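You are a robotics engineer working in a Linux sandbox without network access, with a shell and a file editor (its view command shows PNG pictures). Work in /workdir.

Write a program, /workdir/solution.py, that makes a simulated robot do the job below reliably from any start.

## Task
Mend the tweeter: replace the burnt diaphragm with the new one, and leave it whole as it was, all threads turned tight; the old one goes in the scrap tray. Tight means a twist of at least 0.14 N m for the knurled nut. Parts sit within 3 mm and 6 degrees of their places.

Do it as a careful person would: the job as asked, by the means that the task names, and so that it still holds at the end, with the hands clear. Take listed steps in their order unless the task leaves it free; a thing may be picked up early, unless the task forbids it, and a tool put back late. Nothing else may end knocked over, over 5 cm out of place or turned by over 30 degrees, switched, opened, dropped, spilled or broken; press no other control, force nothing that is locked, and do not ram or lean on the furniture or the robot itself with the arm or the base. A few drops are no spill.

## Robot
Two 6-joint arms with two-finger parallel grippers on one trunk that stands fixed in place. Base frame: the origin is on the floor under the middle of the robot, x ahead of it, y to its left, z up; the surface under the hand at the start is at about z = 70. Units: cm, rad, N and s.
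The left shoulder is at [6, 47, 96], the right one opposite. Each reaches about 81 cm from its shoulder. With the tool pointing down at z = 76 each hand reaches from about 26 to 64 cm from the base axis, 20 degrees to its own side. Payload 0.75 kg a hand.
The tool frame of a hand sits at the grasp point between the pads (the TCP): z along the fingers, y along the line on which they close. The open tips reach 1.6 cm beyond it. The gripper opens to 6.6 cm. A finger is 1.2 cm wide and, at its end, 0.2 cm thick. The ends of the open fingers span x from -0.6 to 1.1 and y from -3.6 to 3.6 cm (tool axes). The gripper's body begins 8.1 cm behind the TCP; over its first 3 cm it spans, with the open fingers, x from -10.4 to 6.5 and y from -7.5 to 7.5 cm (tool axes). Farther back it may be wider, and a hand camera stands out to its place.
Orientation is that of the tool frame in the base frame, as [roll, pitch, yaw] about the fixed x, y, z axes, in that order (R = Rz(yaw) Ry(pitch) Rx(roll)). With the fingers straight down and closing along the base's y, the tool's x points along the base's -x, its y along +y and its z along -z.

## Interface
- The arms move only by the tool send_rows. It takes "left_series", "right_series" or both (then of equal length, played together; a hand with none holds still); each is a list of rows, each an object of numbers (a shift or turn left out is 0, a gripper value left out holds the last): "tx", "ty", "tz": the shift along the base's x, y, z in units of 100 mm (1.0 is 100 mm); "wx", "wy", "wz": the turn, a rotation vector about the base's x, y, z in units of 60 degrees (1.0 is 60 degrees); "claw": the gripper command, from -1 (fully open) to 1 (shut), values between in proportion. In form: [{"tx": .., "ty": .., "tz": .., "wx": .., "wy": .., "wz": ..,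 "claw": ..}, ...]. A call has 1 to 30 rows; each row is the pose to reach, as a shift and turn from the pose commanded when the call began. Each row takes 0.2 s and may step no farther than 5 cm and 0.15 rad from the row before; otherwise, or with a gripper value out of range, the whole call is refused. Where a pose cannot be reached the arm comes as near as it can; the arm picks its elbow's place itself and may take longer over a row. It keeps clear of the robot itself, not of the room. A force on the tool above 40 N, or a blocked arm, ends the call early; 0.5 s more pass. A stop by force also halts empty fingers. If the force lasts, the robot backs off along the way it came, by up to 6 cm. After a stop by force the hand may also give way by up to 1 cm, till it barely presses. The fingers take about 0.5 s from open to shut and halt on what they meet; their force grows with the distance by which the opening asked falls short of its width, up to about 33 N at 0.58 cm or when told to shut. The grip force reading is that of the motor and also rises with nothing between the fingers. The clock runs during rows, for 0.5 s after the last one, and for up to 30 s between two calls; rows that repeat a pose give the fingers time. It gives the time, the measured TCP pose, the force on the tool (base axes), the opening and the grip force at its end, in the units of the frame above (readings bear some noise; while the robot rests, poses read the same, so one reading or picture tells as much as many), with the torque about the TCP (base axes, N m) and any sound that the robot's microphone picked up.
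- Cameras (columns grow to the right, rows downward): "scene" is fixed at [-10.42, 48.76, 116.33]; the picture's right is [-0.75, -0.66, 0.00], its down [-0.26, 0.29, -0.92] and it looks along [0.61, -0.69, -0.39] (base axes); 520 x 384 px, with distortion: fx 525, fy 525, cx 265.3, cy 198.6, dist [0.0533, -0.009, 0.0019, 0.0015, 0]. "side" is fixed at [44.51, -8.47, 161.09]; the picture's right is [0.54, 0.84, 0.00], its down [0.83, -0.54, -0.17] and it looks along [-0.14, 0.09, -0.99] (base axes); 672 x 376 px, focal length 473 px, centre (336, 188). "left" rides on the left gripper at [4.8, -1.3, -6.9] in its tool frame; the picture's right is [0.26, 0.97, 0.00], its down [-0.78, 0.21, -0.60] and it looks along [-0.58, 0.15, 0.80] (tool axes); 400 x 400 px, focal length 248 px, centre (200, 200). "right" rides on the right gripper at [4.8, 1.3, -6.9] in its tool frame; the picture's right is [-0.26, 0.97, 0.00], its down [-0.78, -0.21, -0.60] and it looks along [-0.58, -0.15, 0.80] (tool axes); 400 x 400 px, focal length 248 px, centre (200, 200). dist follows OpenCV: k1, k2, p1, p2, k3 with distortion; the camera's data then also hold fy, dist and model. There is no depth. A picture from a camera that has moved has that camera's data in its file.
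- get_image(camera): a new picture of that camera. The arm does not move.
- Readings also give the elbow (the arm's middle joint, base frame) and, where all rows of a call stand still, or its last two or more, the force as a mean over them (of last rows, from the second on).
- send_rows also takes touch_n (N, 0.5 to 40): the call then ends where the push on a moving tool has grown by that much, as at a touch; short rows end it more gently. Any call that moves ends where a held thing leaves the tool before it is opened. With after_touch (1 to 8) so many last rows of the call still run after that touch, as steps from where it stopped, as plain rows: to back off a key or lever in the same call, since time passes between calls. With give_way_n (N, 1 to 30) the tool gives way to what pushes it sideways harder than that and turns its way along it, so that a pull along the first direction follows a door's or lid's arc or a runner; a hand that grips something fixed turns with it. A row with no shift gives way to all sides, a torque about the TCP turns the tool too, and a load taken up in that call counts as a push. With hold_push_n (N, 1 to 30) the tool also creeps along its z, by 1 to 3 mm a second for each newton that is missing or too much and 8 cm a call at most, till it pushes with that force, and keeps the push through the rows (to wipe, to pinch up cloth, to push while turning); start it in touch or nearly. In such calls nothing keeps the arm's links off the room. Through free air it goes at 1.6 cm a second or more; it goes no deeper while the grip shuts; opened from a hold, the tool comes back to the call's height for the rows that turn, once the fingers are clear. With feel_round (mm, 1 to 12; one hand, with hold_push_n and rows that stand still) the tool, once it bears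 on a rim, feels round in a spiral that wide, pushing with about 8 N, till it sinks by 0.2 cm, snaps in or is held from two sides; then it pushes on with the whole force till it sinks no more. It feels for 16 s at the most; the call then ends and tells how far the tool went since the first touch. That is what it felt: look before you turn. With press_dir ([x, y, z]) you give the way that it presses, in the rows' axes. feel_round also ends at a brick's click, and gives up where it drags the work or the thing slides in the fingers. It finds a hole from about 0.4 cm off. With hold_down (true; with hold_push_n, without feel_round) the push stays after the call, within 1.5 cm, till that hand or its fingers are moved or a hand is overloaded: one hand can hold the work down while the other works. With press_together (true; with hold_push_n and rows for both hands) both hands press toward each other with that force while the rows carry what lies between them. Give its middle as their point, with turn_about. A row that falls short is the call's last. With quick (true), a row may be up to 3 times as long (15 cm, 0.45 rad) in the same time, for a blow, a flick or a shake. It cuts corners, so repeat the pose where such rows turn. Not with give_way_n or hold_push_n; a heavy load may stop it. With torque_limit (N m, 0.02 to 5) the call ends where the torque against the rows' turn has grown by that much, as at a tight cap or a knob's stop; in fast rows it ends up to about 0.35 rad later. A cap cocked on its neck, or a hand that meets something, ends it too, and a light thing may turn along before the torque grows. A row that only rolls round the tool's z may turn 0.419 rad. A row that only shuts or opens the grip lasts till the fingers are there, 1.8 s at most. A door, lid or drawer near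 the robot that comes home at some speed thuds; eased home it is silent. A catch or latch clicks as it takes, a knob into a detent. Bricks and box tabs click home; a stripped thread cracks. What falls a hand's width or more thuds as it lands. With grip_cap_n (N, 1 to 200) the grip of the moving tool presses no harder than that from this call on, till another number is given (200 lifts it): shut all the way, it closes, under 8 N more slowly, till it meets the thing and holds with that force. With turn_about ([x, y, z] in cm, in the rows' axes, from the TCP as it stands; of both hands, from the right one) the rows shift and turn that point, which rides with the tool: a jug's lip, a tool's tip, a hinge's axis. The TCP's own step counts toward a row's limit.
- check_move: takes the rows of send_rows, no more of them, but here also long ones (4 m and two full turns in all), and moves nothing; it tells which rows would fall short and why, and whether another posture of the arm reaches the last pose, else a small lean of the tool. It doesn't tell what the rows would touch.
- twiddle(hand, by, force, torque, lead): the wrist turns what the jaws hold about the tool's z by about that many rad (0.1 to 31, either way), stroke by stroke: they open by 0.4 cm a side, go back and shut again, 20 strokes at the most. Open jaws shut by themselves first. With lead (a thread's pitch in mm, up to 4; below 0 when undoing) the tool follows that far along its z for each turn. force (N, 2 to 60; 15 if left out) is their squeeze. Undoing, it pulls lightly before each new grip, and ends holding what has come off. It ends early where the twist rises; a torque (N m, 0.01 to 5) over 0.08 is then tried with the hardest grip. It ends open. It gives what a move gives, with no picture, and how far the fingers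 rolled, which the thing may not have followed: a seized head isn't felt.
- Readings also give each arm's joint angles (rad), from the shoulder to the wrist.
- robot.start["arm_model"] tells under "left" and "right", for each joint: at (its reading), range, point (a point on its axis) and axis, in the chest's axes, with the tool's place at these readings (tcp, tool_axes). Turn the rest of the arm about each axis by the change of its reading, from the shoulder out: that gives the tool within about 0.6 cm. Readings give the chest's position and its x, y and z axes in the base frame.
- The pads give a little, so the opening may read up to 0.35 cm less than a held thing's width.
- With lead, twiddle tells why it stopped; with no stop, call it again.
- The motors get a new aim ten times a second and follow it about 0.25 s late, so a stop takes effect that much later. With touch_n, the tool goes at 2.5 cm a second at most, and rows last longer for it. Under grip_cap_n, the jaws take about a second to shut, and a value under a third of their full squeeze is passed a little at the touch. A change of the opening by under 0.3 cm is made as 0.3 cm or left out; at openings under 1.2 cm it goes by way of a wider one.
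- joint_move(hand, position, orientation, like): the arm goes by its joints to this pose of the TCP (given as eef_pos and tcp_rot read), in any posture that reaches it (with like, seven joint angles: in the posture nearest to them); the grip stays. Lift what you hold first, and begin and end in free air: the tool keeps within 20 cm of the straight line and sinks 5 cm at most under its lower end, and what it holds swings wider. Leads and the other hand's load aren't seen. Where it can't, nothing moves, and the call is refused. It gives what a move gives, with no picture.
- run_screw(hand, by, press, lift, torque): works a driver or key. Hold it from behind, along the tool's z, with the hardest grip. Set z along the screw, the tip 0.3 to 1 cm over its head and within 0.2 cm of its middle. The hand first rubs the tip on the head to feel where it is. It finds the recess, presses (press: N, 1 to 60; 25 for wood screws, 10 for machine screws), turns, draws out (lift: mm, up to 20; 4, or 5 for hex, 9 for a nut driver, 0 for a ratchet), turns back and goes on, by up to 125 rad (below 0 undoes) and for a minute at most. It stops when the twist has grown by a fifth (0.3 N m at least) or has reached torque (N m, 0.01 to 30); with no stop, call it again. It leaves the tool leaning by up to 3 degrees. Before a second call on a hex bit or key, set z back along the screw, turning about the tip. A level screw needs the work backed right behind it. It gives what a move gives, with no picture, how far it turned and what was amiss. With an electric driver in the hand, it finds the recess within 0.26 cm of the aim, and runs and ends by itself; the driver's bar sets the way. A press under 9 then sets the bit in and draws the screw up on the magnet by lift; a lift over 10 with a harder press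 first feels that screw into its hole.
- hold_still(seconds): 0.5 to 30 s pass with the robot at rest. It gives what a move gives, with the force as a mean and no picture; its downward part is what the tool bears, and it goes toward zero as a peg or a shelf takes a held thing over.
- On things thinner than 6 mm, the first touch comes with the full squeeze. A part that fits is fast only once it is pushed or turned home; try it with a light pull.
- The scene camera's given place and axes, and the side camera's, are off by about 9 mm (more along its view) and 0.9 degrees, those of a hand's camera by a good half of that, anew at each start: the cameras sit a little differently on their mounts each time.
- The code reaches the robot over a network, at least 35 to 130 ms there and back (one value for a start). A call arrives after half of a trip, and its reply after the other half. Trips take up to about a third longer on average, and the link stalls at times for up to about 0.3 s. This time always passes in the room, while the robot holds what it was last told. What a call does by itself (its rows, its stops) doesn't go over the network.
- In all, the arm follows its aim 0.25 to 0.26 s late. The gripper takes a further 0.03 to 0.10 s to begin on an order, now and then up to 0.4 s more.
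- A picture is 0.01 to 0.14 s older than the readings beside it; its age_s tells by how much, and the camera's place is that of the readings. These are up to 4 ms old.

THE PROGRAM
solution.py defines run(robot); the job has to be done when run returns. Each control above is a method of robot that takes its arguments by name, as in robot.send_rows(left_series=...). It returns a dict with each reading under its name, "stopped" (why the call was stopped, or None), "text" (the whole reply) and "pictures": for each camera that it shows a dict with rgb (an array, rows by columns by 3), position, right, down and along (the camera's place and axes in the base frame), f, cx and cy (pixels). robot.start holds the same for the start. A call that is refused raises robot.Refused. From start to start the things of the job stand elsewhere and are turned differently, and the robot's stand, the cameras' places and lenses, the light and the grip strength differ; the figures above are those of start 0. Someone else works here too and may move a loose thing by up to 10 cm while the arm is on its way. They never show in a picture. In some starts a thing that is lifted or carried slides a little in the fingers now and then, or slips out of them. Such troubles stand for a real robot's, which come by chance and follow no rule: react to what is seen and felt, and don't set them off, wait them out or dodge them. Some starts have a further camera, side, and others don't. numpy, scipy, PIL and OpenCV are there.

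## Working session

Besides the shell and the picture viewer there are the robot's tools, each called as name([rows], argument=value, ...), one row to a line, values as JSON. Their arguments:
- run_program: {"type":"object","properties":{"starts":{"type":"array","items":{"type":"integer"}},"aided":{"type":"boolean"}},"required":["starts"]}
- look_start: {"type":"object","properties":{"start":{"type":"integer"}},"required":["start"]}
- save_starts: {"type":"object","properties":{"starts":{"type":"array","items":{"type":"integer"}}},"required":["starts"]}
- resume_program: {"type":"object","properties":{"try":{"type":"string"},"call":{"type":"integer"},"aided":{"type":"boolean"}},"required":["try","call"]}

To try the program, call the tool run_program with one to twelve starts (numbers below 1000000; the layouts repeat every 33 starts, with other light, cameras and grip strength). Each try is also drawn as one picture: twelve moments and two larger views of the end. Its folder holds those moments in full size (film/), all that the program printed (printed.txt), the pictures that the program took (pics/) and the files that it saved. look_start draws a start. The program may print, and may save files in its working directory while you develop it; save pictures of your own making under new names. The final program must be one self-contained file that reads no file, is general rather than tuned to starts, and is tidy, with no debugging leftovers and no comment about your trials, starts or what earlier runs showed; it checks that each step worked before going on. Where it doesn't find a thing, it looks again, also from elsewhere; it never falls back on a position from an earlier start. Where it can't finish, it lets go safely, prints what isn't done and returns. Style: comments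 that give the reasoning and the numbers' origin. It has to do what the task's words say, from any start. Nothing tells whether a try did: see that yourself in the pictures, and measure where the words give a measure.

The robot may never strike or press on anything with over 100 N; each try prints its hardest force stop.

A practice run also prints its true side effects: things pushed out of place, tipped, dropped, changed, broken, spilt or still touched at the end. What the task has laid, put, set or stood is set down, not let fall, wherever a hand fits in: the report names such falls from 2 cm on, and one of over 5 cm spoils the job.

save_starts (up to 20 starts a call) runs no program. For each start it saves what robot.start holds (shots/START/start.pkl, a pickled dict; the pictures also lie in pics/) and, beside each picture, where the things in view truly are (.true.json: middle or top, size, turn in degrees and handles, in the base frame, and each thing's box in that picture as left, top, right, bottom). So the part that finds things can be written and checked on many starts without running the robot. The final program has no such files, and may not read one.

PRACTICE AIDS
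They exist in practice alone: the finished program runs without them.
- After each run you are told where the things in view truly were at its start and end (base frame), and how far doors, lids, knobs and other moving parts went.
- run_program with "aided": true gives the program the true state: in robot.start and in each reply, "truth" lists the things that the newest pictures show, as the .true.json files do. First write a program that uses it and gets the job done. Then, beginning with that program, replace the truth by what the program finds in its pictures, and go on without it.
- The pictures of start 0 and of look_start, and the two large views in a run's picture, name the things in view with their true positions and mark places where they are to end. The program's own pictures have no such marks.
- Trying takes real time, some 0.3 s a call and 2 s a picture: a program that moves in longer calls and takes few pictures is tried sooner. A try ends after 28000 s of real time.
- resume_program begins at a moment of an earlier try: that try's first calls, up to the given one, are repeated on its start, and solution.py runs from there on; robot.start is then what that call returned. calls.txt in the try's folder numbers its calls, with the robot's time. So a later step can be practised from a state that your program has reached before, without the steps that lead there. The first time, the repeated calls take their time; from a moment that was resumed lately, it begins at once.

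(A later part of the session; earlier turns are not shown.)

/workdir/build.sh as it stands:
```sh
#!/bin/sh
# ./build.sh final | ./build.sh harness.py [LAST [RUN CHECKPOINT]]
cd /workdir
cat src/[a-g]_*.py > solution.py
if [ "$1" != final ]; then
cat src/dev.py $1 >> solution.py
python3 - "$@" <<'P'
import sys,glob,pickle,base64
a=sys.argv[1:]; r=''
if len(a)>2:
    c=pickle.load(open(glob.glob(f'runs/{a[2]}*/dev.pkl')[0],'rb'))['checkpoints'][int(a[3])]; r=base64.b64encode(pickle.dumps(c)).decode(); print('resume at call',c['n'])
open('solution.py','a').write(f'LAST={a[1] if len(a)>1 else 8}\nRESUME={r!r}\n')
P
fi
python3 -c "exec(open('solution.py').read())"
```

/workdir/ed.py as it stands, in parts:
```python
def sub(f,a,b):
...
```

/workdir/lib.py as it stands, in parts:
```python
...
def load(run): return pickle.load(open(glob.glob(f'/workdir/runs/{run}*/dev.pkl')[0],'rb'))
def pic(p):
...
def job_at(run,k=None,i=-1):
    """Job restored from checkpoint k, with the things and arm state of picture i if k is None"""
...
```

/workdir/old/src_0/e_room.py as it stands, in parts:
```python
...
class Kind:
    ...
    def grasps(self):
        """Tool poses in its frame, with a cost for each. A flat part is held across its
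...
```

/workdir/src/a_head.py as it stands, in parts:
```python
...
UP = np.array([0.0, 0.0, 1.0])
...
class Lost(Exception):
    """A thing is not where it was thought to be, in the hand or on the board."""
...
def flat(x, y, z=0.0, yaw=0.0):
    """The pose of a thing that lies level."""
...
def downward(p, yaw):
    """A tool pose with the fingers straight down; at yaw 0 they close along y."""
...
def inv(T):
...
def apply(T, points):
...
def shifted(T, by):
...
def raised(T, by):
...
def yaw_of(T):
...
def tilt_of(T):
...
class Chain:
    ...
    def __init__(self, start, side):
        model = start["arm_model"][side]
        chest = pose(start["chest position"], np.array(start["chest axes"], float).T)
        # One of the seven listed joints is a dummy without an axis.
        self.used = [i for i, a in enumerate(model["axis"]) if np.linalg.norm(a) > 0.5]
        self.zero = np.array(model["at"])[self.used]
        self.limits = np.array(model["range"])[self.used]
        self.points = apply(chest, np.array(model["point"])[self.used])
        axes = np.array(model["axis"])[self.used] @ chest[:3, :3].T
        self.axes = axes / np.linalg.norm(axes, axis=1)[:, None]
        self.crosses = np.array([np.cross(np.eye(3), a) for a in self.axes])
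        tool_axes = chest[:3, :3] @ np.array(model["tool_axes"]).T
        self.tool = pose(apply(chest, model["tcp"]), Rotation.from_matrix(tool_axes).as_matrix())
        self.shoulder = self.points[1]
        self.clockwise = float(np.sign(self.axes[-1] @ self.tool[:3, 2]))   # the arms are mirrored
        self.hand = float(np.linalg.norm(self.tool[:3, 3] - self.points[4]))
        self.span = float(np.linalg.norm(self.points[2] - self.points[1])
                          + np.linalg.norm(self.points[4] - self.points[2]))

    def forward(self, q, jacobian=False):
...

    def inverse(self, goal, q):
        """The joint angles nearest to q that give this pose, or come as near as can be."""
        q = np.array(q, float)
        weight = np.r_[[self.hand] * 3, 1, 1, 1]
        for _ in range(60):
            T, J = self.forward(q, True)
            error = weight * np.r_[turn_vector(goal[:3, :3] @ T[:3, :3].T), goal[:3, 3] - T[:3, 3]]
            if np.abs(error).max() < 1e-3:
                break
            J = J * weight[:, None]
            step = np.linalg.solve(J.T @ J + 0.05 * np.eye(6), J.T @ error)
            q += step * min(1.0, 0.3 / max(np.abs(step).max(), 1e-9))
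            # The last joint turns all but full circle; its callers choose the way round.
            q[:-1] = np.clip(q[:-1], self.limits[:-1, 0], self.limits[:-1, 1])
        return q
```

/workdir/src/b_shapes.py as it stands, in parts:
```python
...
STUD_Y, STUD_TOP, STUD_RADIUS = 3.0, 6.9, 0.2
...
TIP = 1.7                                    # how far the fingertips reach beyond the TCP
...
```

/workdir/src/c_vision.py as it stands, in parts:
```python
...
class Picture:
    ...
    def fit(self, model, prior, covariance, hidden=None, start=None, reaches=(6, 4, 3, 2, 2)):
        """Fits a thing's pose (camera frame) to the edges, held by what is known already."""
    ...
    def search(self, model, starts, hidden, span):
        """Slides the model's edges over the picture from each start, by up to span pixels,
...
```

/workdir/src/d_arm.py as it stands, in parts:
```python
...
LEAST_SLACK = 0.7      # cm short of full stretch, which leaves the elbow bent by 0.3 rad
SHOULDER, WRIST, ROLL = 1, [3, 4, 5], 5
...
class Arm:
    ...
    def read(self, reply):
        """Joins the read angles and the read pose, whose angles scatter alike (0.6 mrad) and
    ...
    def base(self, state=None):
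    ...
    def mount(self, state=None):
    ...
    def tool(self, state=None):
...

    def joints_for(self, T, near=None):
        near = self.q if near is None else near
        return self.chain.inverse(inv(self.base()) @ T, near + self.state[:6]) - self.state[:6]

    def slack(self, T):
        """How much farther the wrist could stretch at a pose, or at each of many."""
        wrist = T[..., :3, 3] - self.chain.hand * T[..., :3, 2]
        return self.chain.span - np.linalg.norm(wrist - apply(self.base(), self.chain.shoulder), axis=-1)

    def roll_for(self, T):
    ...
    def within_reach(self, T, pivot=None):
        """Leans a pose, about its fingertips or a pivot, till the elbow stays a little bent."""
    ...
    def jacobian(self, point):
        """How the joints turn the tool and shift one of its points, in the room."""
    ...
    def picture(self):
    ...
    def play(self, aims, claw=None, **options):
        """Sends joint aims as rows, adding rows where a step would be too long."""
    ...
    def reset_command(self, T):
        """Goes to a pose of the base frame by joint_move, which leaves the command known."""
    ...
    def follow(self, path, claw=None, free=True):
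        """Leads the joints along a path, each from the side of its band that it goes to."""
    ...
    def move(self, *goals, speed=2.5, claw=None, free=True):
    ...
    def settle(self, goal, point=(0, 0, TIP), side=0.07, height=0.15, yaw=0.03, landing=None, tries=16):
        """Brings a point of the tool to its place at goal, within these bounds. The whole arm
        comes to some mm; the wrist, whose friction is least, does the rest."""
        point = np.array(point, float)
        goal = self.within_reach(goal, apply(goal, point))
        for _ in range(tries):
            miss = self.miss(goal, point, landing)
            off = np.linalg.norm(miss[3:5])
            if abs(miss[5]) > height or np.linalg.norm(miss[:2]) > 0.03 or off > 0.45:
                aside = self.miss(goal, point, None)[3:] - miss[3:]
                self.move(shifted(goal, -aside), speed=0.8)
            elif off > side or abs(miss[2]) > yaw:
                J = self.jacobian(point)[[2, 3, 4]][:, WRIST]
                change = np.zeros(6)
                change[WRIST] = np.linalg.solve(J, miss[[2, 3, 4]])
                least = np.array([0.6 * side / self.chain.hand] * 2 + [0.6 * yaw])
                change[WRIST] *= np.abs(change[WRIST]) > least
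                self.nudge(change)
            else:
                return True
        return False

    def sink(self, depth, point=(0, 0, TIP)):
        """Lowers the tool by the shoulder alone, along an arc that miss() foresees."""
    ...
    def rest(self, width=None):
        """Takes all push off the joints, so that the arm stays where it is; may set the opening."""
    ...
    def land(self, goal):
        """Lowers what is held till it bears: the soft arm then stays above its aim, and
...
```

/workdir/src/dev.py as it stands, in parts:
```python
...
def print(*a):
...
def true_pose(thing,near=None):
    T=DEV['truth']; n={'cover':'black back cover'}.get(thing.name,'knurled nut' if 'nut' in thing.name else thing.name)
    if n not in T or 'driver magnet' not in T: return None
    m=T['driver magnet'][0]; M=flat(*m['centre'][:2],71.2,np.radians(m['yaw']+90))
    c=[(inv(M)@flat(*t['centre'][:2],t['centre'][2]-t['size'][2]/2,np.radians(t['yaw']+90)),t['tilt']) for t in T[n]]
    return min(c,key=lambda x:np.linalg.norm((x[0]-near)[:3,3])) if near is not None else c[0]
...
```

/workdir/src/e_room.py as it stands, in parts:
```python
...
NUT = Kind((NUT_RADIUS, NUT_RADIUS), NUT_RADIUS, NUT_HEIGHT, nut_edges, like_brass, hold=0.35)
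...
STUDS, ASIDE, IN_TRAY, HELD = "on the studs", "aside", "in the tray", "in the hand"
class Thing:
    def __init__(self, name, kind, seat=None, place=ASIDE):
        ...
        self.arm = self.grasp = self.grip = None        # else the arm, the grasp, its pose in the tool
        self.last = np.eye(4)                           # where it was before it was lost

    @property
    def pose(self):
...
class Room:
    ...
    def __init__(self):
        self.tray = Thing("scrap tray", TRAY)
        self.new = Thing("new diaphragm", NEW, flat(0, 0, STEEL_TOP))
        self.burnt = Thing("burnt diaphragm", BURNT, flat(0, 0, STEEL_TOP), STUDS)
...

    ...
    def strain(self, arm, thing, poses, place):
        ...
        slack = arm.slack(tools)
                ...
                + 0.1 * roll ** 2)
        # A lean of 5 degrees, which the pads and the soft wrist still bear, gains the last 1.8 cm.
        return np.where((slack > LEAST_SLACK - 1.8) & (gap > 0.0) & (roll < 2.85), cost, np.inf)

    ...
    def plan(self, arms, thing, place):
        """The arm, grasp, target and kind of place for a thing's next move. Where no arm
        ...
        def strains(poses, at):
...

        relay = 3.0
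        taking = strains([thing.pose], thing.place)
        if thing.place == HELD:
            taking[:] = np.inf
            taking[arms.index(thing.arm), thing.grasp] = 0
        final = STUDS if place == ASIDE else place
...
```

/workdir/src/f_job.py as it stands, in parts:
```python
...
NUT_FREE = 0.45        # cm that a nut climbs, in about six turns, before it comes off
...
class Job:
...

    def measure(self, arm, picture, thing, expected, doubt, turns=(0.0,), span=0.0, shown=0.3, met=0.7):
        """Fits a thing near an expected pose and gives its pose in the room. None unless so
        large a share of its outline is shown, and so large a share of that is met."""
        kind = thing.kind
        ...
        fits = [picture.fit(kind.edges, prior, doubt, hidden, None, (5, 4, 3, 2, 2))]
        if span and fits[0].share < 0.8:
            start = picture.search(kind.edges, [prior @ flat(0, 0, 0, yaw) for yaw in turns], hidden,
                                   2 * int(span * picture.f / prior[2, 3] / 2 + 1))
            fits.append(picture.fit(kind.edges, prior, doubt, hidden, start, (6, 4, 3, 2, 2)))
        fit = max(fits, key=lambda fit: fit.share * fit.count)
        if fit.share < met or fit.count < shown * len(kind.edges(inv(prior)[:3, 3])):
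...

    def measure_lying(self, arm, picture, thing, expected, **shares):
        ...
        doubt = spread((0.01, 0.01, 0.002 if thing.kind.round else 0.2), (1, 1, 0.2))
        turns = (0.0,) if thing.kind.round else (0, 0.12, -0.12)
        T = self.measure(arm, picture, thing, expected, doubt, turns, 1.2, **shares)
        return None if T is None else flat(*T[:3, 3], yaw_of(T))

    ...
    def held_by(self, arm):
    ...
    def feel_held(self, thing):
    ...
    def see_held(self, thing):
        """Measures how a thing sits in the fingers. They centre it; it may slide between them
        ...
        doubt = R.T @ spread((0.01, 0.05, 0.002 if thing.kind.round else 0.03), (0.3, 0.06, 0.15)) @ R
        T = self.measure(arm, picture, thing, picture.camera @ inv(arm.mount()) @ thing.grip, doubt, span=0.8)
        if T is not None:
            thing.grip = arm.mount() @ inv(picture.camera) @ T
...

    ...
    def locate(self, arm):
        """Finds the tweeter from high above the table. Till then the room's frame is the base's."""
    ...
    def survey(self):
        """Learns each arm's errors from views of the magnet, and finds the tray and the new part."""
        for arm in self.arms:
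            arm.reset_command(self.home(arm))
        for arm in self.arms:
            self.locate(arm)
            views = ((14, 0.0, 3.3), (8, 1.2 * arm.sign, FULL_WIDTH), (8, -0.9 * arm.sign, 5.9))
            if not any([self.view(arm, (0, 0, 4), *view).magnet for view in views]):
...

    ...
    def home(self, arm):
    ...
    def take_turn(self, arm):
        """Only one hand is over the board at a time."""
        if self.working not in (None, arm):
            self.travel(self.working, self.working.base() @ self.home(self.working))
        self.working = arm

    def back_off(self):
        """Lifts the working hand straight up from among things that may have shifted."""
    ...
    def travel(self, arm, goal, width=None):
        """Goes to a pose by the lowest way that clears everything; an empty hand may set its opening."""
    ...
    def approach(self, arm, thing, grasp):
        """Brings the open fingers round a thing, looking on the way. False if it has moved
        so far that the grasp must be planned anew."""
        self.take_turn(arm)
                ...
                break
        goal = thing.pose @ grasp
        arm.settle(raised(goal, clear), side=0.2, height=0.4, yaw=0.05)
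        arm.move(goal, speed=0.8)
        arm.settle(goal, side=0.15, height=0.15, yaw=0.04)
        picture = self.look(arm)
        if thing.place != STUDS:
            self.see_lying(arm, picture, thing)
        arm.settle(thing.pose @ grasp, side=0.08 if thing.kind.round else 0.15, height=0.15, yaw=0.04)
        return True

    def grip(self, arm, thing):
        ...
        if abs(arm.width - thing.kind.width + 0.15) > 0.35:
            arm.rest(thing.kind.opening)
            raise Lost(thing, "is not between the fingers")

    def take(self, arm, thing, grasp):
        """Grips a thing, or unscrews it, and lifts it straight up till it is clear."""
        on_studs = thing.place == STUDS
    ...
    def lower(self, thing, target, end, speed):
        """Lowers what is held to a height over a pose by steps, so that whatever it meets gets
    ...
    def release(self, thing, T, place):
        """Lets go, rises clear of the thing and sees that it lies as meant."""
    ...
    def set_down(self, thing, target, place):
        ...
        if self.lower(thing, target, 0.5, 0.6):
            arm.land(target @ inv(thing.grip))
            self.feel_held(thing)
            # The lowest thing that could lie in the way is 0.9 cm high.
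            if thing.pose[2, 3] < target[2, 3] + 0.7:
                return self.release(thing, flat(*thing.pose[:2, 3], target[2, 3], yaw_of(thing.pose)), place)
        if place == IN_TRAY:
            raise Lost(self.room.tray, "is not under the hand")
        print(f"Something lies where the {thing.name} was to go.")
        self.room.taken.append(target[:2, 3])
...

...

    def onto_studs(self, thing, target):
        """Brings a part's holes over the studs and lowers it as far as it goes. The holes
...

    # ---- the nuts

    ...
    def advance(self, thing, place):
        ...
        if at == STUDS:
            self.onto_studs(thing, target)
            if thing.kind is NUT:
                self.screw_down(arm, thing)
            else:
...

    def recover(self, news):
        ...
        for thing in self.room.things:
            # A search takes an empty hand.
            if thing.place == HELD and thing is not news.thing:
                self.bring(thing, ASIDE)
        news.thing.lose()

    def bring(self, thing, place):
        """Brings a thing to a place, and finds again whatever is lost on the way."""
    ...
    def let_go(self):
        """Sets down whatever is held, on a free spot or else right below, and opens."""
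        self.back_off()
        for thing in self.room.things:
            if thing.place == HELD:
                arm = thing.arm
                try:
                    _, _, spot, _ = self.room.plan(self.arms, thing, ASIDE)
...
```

```bash
cd /workdir && cat ed.py
python3 - <<'E'
from ed import sub
# shoulder limit
sub('a_head.py','''        self.span = float(np.linalg.norm(self.points[2] - self.points[1])
                          + np.linalg.norm(self.points[4] - self.points[2]))
''','''        self.upper = float(np.linalg.norm(self.points[2] - self.points[1]))
        self.fore = float(np.linalg.norm(self.points[4] - self.points[2]))
        # How far the upper arm still points up when the shoulder is at its stop.
        self.least_rise = float(np.arcsin((self.points[2, 2] - self.shoulder[2]) / self.upper)
                                + self.zero[1] - self.limits[1, 1])
''')
sub('a_head.py','''    def inverse(self, goal, q):
        """The joint angles nearest to q that give this pose, or come as near as can be."""''','''    def inverse(self, goal, q, errors=0.0):
        """The joint readings nearest to q that give this pose, or come as near as can be."""''')
sub('a_head.py','''            T, J = self.forward(q, True)
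            error = weight''','''            T, J = self.forward(q + errors, True)
            error = weight''')
sub('d_arm.py','''        near = self.q if near is None else near
        return self.chain.inverse(inv(self.base()) @ T, near + self.state[:6]) - self.state[:6]
''','''        return self.chain.inverse(inv(self.base()) @ T, near, self.state[:6])
''')
sub('d_arm.py','def joints_for(self, T, near=None):','def joints_for(self, T, near):')
sub('d_arm.py','''        """How much farther the wrist could stretch at a pose, or at each of many."""
        wrist = T[..., :3, 3] - self.chain.hand * T[..., :3, 2]
        return self.chain.span - np.linalg.norm(wrist - apply(self.base(), self.chain.shoulder), axis=-1)
''','''        """How much farther the wrist could stretch at a pose, or at each of many. Low down,
        the shoulder's stop keeps the upper arm from pointing at the wrist."""
        chain = self.chain
        wrist = apply(inv(self.base()), T[..., :3, 3] - chain.hand * T[..., :3, 2]) - chain.shoulder
        out, up = np.linalg.norm(wrist[..., :2], axis=-1), wrist[..., 2]
        rise = np.maximum(np.arctan2(up, out), chain.least_rise - self.state[SHOULDER])
        return chain.fore - np.hypot(out - chain.upper * np.cos(rise), up - chain.upper * np.sin(rise))
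''')
# settle
sub('d_arm.py','''        """Brings a point of the tool to its place at goal, within these bounds. The whole arm
        comes to some mm; the wrist, whose friction is least, does the rest."""''','''        """Brings a point of the tool to its place at goal, within these bounds. The whole arm
        comes to some mm; the shoulder then sets the height, and the wrist, whose friction is
        least, does the rest."""''')
sub('d_arm.py','''            if abs(miss[5]) > height or np.linalg.norm(miss[:2]) > 0.03 or off > 0.45:
                aside = self.miss(goal, point, None)[3:] - miss[3:]
                self.move(shifted(goal, -aside), speed=0.8)
''','''            if abs(miss[5]) > 0.8 or np.linalg.norm(miss[:2]) > 0.03 or off > 0.45:
                aside = self.miss(goal, point, None)[3:] - miss[3:]
                self.move(shifted(goal, -aside), speed=0.8)
            elif abs(miss[5]) > height:
                self.follow([self.q + np.eye(6)[SHOULDER] * miss[5] / self.jacobian(point)[5, SHOULDER]])
''')
# turns
sub('f_job.py','''        """Only one hand is over the board at a time."""
        if self.working not in (None, arm):
            self.travel(self.working, self.working.base() @ self.home(self.working))
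        self.working = arm
''','''        """Only one hand is over the board at a time. A stop of either arm changes the
        commanded pose of both, so the one that has waited gets its own anew."""
        if arm is self.working:
            return
        if self.working is not None:
            self.travel(self.working, self.working.base() @ self.home(self.working))
        if arm is not None:
            arm.reset_command(self.home(arm))
        self.working = arm
''')
sub('f_job.py','''        for arm in self.arms:
            arm.reset_command(self.home(arm))
        for arm in self.arms:
            self.locate(arm)
''','''        self.arms[1].reset_command(self.home(self.arms[1]))
        for arm in self.arms:
            self.locate(arm)
''')
# measure with other starts
sub('f_job.py','''doubt, turns=(0.0,), span=0.0, shown=0.3, met=0.7):
        """Fits a thing near an expected pose and gives its pose in the room. None unless so
        large a share of its outline is shown, and so large a share of that is met."""''','''doubt, changes=(), span=0.0, shown=0.3, met=0.7):
        """Fits a thing at an expected pose, or else within span of that pose with one of these
        changes, and gives its pose in the room. None unless so large a share of its outline
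        is shown, and so large a share of that is met."""''')
sub('f_job.py','''        if span and fits[0].share < 0.8:
            start = picture.search(kind.edges, [prior @ flat(0, 0, 0, yaw) for yaw in turns], hidden,
                                   2 * int(span * picture.f / prior[2, 3] / 2 + 1))
            fits.append(picture.fit(kind.edges, prior, doubt, hidden, start, (6, 4, 3, 2, 2)))
''','''        for change in changes if fits[0].share < 0.85 else ():
            start = picture.search(kind.edges, [prior @ change], hidden, 2 * int(span * picture.f / prior[2, 3] / 2 + 1))
            fits.append(picture.fit(kind.edges, prior @ change, doubt, hidden, start, (6, 4, 3, 2, 2)))
''')
sub('f_job.py','''        turns = (0.0,) if thing.kind.round else (0, 0.12, -0.12)
        T = self.measure(arm, picture, thing, expected, doubt, turns, 1.2, **shares)''','''        turns = [flat(0, 0, 0, yaw) for yaw in ((0,) if thing.kind.round else (0, 0.12, -0.12))]
        T = self.measure(arm, picture, thing, expected, doubt, turns, 1.2, **shares)''')
sub('f_job.py','''        T = self.measure(arm, picture, thing, picture.camera @ inv(arm.mount()) @ thing.grip, doubt, span=0.8)
''','''        slides = [flat(0, 0, z) for z in (0, -0.3, -0.6, -0.9, 0.4)]
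        T = self.measure(arm, picture, thing, picture.camera @ inv(arm.mount()) @ thing.grip, doubt, slides, 0.8)
''')
# approach
sub('f_job.py','''        """Brings the open fingers round a thing, looking on the way. False if it has moved
        so far that the grasp must be planned anew."""''','''        """Brings the open fingers round a thing, looking on the way. False if it has moved so
        far, or the hand stays so far off, that the grasp must be planned anew."""''')
sub('f_job.py','''        arm.settle(thing.pose @ grasp, side=0.08 if thing.kind.round else 0.15, height=0.15, yaw=0.04)
        return True
''','''        goal = thing.pose @ grasp
        arm.settle(goal, side=0.08 if thing.kind.round else 0.15, height=0.15, yaw=0.04)
        if np.linalg.norm(apply(goal, (0, 0, TIP)) - apply(arm.tool(), (0, 0, TIP))) < 0.4:
            return True
        thing.failed.append(arm.side)
        self.back_off()
        return False
''')
sub('f_job.py','''            arm.rest(thing.kind.opening)
            raise Lost(thing, "is not between the fingers")

    def take(''','''            arm.rest(thing.kind.opening)
            thing.failed.append(arm.side)
            raise Lost(thing, "is not between the fingers")

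    def take(''')
sub('e_room.py','''        self.last = np.eye(4)                           # where it was before it was lost
''','''        self.last = np.eye(4)                           # where it was before it was lost
        self.failed = []                                # the side of each hand that missed it
''')
sub('e_room.py','''        taking = strains([thing.pose], thing.place)
''','''        taking = strains([thing.pose], thing.place)
        for k, arm in enumerate(arms):
            taking[k] += relay * thing.failed.count(arm.side)
''')
# set down
sub('f_job.py','''            arm.land(target @ inv(thing.grip))
            self.feel_held(thing)
            # The lowest thing that could lie in the way is 0.9 cm high.
            if thing.pose[2, 3] < target[2, 3] + 0.7:
                return self.release(thing, flat(*thing.pose[:2, 3], target[2, 3], yaw_of(thing.pose)), place)
''','''            arm.land(target @ inv(thing.grip))
        self.feel_held(thing)
        if thing.pose[2, 3] > target[2, 3] + 0.4:
            self.see_held(thing)
        # The lowest thing that could lie in the way is 0.9 cm high.
        if thing.pose[2, 3] < target[2, 3] + 0.7:
            return self.release(thing, flat(*thing.pose[:2, 3], target[2, 3], yaw_of(thing.pose)), place)
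''')
sub('f_job.py','''            # A search takes an empty hand.
            if thing.place == HELD and thing is not news.thing:
                self.bring(thing, ASIDE)
''','''            # An empty hand sees more.
            if thing.place == HELD and thing is not news.thing:
                try:
                    self.bring(thing, ASIDE)
                except Trouble as trouble:
                    print(f"Searching with a full hand: {trouble}.")
''')
# onto studs
s=open('src/f_job.py').read()
a=s.index('    def onto_studs('); b=s.index('    # ---- the nuts')
s=s[:a]+'''    def aim_at_studs(self, thing, above):
        """Brings a held part's holes over the studs. The holes leave 1 mm of play."""
        arm = thing.arm
        for side in (0.15, 0.06, 0.06):
            seen = self.see_held(thing)
            arm.settle(above @ inv(thing.grip), thing.grip[:3, 3], side, 0.25,
                       1 if thing.kind.round else 0.012, landing=STUD_TOP, tries=10)
        miss = arm.miss(above @ inv(thing.grip), thing.grip[:3, 3], STUD_TOP)
        return seen and np.linalg.norm(miss[3:5]) < 0.12

    def sink_onto_studs(self, thing, target):
        """Lowers a part from just over the studs as far as it goes; True if that is its seat,
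        or for a nut the thread's start."""
        stop = raised(target, NUT_FREE if thing.kind is NUT else 0)
        for _ in range(3):
            before = thing.pose[2, 3]
            thing.arm.sink(before - STUD_TOP + 0.55, thing.grip[:3, 3])
            if thing.pose[2, 3] < STUD_TOP - 0.3 or thing.pose[2, 3] > before - 0.06:
                break

        def is_on(height):
            return (self.see_held(thing) and thing.pose[2, 3] < height and tilt_of(thing.pose) < 0.12
                    and np.linalg.norm((thing.pose - stop)[:2, 3]) < 0.3)

        return is_on(STUD_TOP - 0.15) and self.lower(thing, stop, -0.25, 0.25) and is_on(stop[2, 3] + 0.2)

    def onto_studs(self, thing, target):
        """Threads a held part onto the studs; one that lands on a stud's end is lifted and
        aimed again. False if it needs a new grip."""
        arm = thing.arm
        above = raised(target, STUD_TOP + 0.45 - target[2, 3])
        self.travel(arm, raised(above, 0.5) @ inv(thing.grip))
        for _ in range(5):
            if self.aim_at_studs(thing, above) and self.sink_onto_studs(thing, target):
                return True
            arm.move(raised(above, 0.3) @ inv(thing.grip), speed=0.4, free=False)
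            if tilt_of(thing.kind.grasps[thing.grasp] @ thing.grip) > 0.15:
                break
        return False

'''+s[b:]
open('src/f_job.py','w').write(s)
sub('f_job.py','''            self.onto_studs(thing, target)
            if thing.kind is NUT:
''','''            if not self.onto_studs(thing, target):
                self.bring(thing, ASIDE)
            elif thing.kind is NUT:
''')
sub('f_job.py','''        """Sets down whatever is held, on a free spot or else right below, and opens."""
        self.back_off()
''','''        """Sets down whatever is held, on a free spot or else right below, and opens."""
        arm = self.working
        if arm is not None and not self.held_by(arm):
            arm.rest(max(arm.width, NUT.opening))
        self.back_off()
''')
E
cat > an3.py <<'E'
from lib import *
job,D=job_at('022_start10',4)
p=D['pics'][34]; P=pic(p)
arm=job.arms[1]; arm.q=p['q']; arm.state=p['state']; arm.width=p['width']
b=job.room.burnt
for t,(n,pl,T) in zip(job.room.things,p['things']): t.rest=T; t.place=ASIDE if pl==HELD else pl
b.grip=inv(arm.tool())@b.rest; b.arm=arm; b.place=HELD
job.look=lambda arm:P
t=time.time();print(b.pose[:3,3],job.see_held(b),b.pose[:3,3],time.time()-t)
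for r in ('022_start6','022_start12','022_start8','022_start1','022_start14'):
    job,D=job_at(r,5)
    for a in job.arms: print(r,a.side,'shoulder err',a.state[1].round(3),[float(a.slack(downward((0,y,7.8),0)).round(2)) for y in (-3,3)],a.slack(downward(job.room.new.pose[:3,3]+UP*1.9,0)).round(2))
    for t in job.room.things: t.failed=[]
    r=job.room.plan(job.arms,job.room.new,STUDS); print(r[0].side,r[3])
E
python3 an3.py
```

```text
def sub(f,a,b):
    f='/workdir/src/'+f; s=open(f).read(); assert s.count(a)==1,(f,a,s.count(a)); open(f,'w').write(s.replace(a,b))
[ 0.99 14.91  3.65] True [ 0.98 14.91  3.03] 0.12365126609802246
022_start6 right shoulder err 0.007 [-0.91, -6.07] 6.14
022_start6 left shoulder err -0.003 [7.36, 12.0] -0.47
right aside
022_start12 right shoulder err 0.002 [3.93, -0.66] 9.57
022_start12 left shoulder err 0.011 [-5.01, -0.29] -10.68
right on the studs
022_start8 right shoulder err 0.003 [3.64, -0.97] 14.68
022_start8 left shoulder err 0.008 [-4.64, 0.1] -16.78
right on the studs
022_start1 right shoulder err 0.002 [3.93, -0.66] 9.57
022_start1 left shoulder err 0.011 [-5.01, -0.29] -10.68
right on the studs
022_start14 right shoulder err 0.004 [3.86, -0.73] 11.63
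022_start14 left shoulder err -0.0 [-4.4, 0.33] -17.1
right on the studs
```

```bash
cd /workdir && cat > an3.py <<'E'
from lib import *
np.set_printoptions(precision=3)
for r in ('022_start12','022_start8','022_start14','022_start6'):
    job,D=job_at(r,5)
    a=job.arms[1]; c=a.chain
    print(r,a.state[:6],a.state[16:],c.least_rise,c.upper,c.fore)
    for z in (7.8,9.5):
        T=downward((0,3 if r[-1]!='6' else -3,z),0)
        w=T[:3,3]-c.hand*T[:3,2]
        T2=a.within_reach(T); q=a.joints_for(T2,np.array([.88,1.1,.6,0,1.5,0]))
        print('  old',round(c.upper+c.fore-np.linalg.norm(w-apply(a.base(),c.shoulder)),2),'new',a.slack(T).round(2),'lean',round(180-np.degrees(tilt_of(T2)),1),q)
E
python3 an3.py
```

```text
022_start12 [ 0.006  0.011 -0.019  0.014 -0.067  0.017] [-0.004  0.   ] 0.15313746511518866 30.583853583222627 29.998748307221085
  old 0.0 new -0.29 lean 2.8 [ 0.875  1.135  0.586 -0.016  1.451  0.859]
  old -0.1 new -0.25 lean 2.6 [ 0.875  1.122  0.554 -0.016  1.499  0.859]
022_start8 [-0.004  0.008 -0.013  0.028 -0.028  0.008] [-0.006 -0.   ] 0.15307981848434227 30.581900050888727 29.997630493656125
  old 0.4 new 0.1 lean 1.7 [ 0.887  1.136  0.582 -0.031  1.432  0.873]
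  old 0.3 new 0.14 lean 1.5 [ 0.888  1.124  0.549 -0.031  1.48   0.873]
022_start14 [ 0.005 -0.    -0.001  0.003 -0.024 -0.001] [-0.004  0.   ] 0.15301207251578663 30.5811069126021 29.997959930635286
  old 0.68 new 0.33 lean 1.0 [ 0.882  1.142  0.573 -0.005  1.438  0.879]
  old 0.57 new 0.38 lean 0.9 [ 0.883  1.129  0.541 -0.005  1.486  0.879]
022_start6 [-0.002 -0.003  0.008  0.012  0.034  0.005] [-0.004  0.   ] 0.1529341718178694 30.583982807602016 29.995443551701314
  old 7.75 new 7.36 lean 0.0 [ 0.93   0.82   1.211 -0.014  1.074  0.922]
  old 7.63 new 7.44 lean 0.0 [ 0.93   0.792  1.203 -0.014  1.11   0.922]
```

```bash
cd /workdir && python3 - <<'E'
from ed import sub
sub('a_head.py','''        # How far the upper arm still points up when the shoulder is at its stop.
''','''        # How far the upper arm still points up when the shoulder is at its stop.
''')
sub('d_arm.py','''        rise = np.maximum(np.arctan2(up, out), chain.least_rise - self.state[SHOULDER])
''','''        # LEAST_SLACK alone keeps the shoulder 0.03 to 0.07 rad off its stop; 0.02 less will do.
        rise = np.maximum(np.arctan2(up, out), chain.least_rise - self.state[SHOULDER] - 0.02)
''')
sub('e_room.py','''        # A lean of 5 degrees, which the pads and the soft wrist still bear, gains the last 1.8 cm.
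        return np.where((slack > LEAST_SLACK - 1.8)''','''        # A lean of 6 degrees, which the pads and the soft wrist still bear, gains the last 2.3 cm.
        return np.where((slack > LEAST_SLACK - 2.3)''')
import json,glob
for s in range(33):
    f=glob.glob(f'shots/{s}/pics/*side.true.json')+glob.glob(f'shots/{s}/pics/*scene.true.json')
    if not f: continue
    t=json.load(open(f[0])); t=t if isinstance(t,list) else t.get('things',t)
    d={x['name']:x for x in t if 'centre' in x}
    print(s,[ (k[:6],d[k]['centre'][:2]) for k in ('driver magnet','new diaphragm') if k in d],end=' | ')
E
./build.sh x3.py 11
```

```text
0 [('driver', [43.5, -2.0]), ('new di', [43.6, -17.2])] | 1 [('driver', [43.5, -2.0]), ('new di', [36.9, -12.8])] | 2 [('driver', [43.5, 8.0]), ('new di', [39.2, -7.3])] | 3 [('driver', [43.5, 8.0]), ('new di', [41.7, -1.8])] | 4 [('driver', [38.5, -2.0]), ('new di', [38.2, -20.3])] | 5 [('driver', [38.5, -2.0]), ('new di', [39.2, -19.7])] | 6 [('driver', [38.5, 8.0]), ('new di', [37.1, -4.1])] | 7 [('driver', [33.5, -2.0]), ('new di', [29.9, -11.5])] | 8 [('driver', [43.5, -2.0]), ('new di', [40.2, -20.5])] | 9 [('driver', [43.5, -2.0]), ('new di', [41.0, -18.4])] | 10 [('driver', [33.5, -2.0]), ('new di', [32.5, -12.5])] | 11 [('driver', [38.5, 3.0]), ('new di', [37.8, -17.5])] | 12 [('driver', [43.5, -2.0]), ('new di', [41.0, -12.6])] | 13 [('driver', [38.5, -2.0]), ('new di', [37.8, -21.6])] | 14 [('driver', [43.5, -2.0]), ('new di', [43.7, -19.2])] | 15 [('driver', [38.5, 3.0]), ('new di', [33.9, -8.9])] | 16 [('driver', [38.5, -2.0]), ('new di', [34.1, -17.8])] | 17 [('driver', [33.5, -2.0]), ('new di', [31.8, -18.0])] | 18 [('driver', [38.5, 3.0]), ('new di', [35.0, -12.2])] | 19 [('driver', [43.5, 3.0]), ('new di', [41.6, -15.8])] | 20 [('driver',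 [43.5, -2.0]), ('new di', [40.1, -15.3])] | 21 [('driver', [38.5, -2.0]), ('new di', [40.2, -16.9])] | 22 [('driver', [33.5, 3.0]), ('new di', [33.2, -15.9])] | 23 [('driver', [43.5, 8.0]), ('new di', [40.0, -2.9])] | 24 [('driver', [38.5, -2.0]), ('new di', [40.5, -19.9])] | 25 [('driver', [43.5, -2.0]), ('new di', [37.3, -14.6])] | 26 [('driver', [33.5, -2.0]), ('new di', [31.9, -17.9])] | 27 [('driver', [43.5, -2.0]), ('new di', [41.7, -15.8])] | 28 [('driver', [43.5, 3.0]), ('new di', [39.6, -7.8])] | 29 [('driver', [43.5, -2.0]), ('new di', [42.0, -14.9])] | 30 [('driver', [43.5, 3.0]), ('new di', [41.6, -17.9])] | 31 [('driver', [43.5, -2.0]), ('new di', [34.5, -0.3])] | 32 [('driver', [33.5, 3.0]), ('new di', [34.8, -10.2])] | 
```

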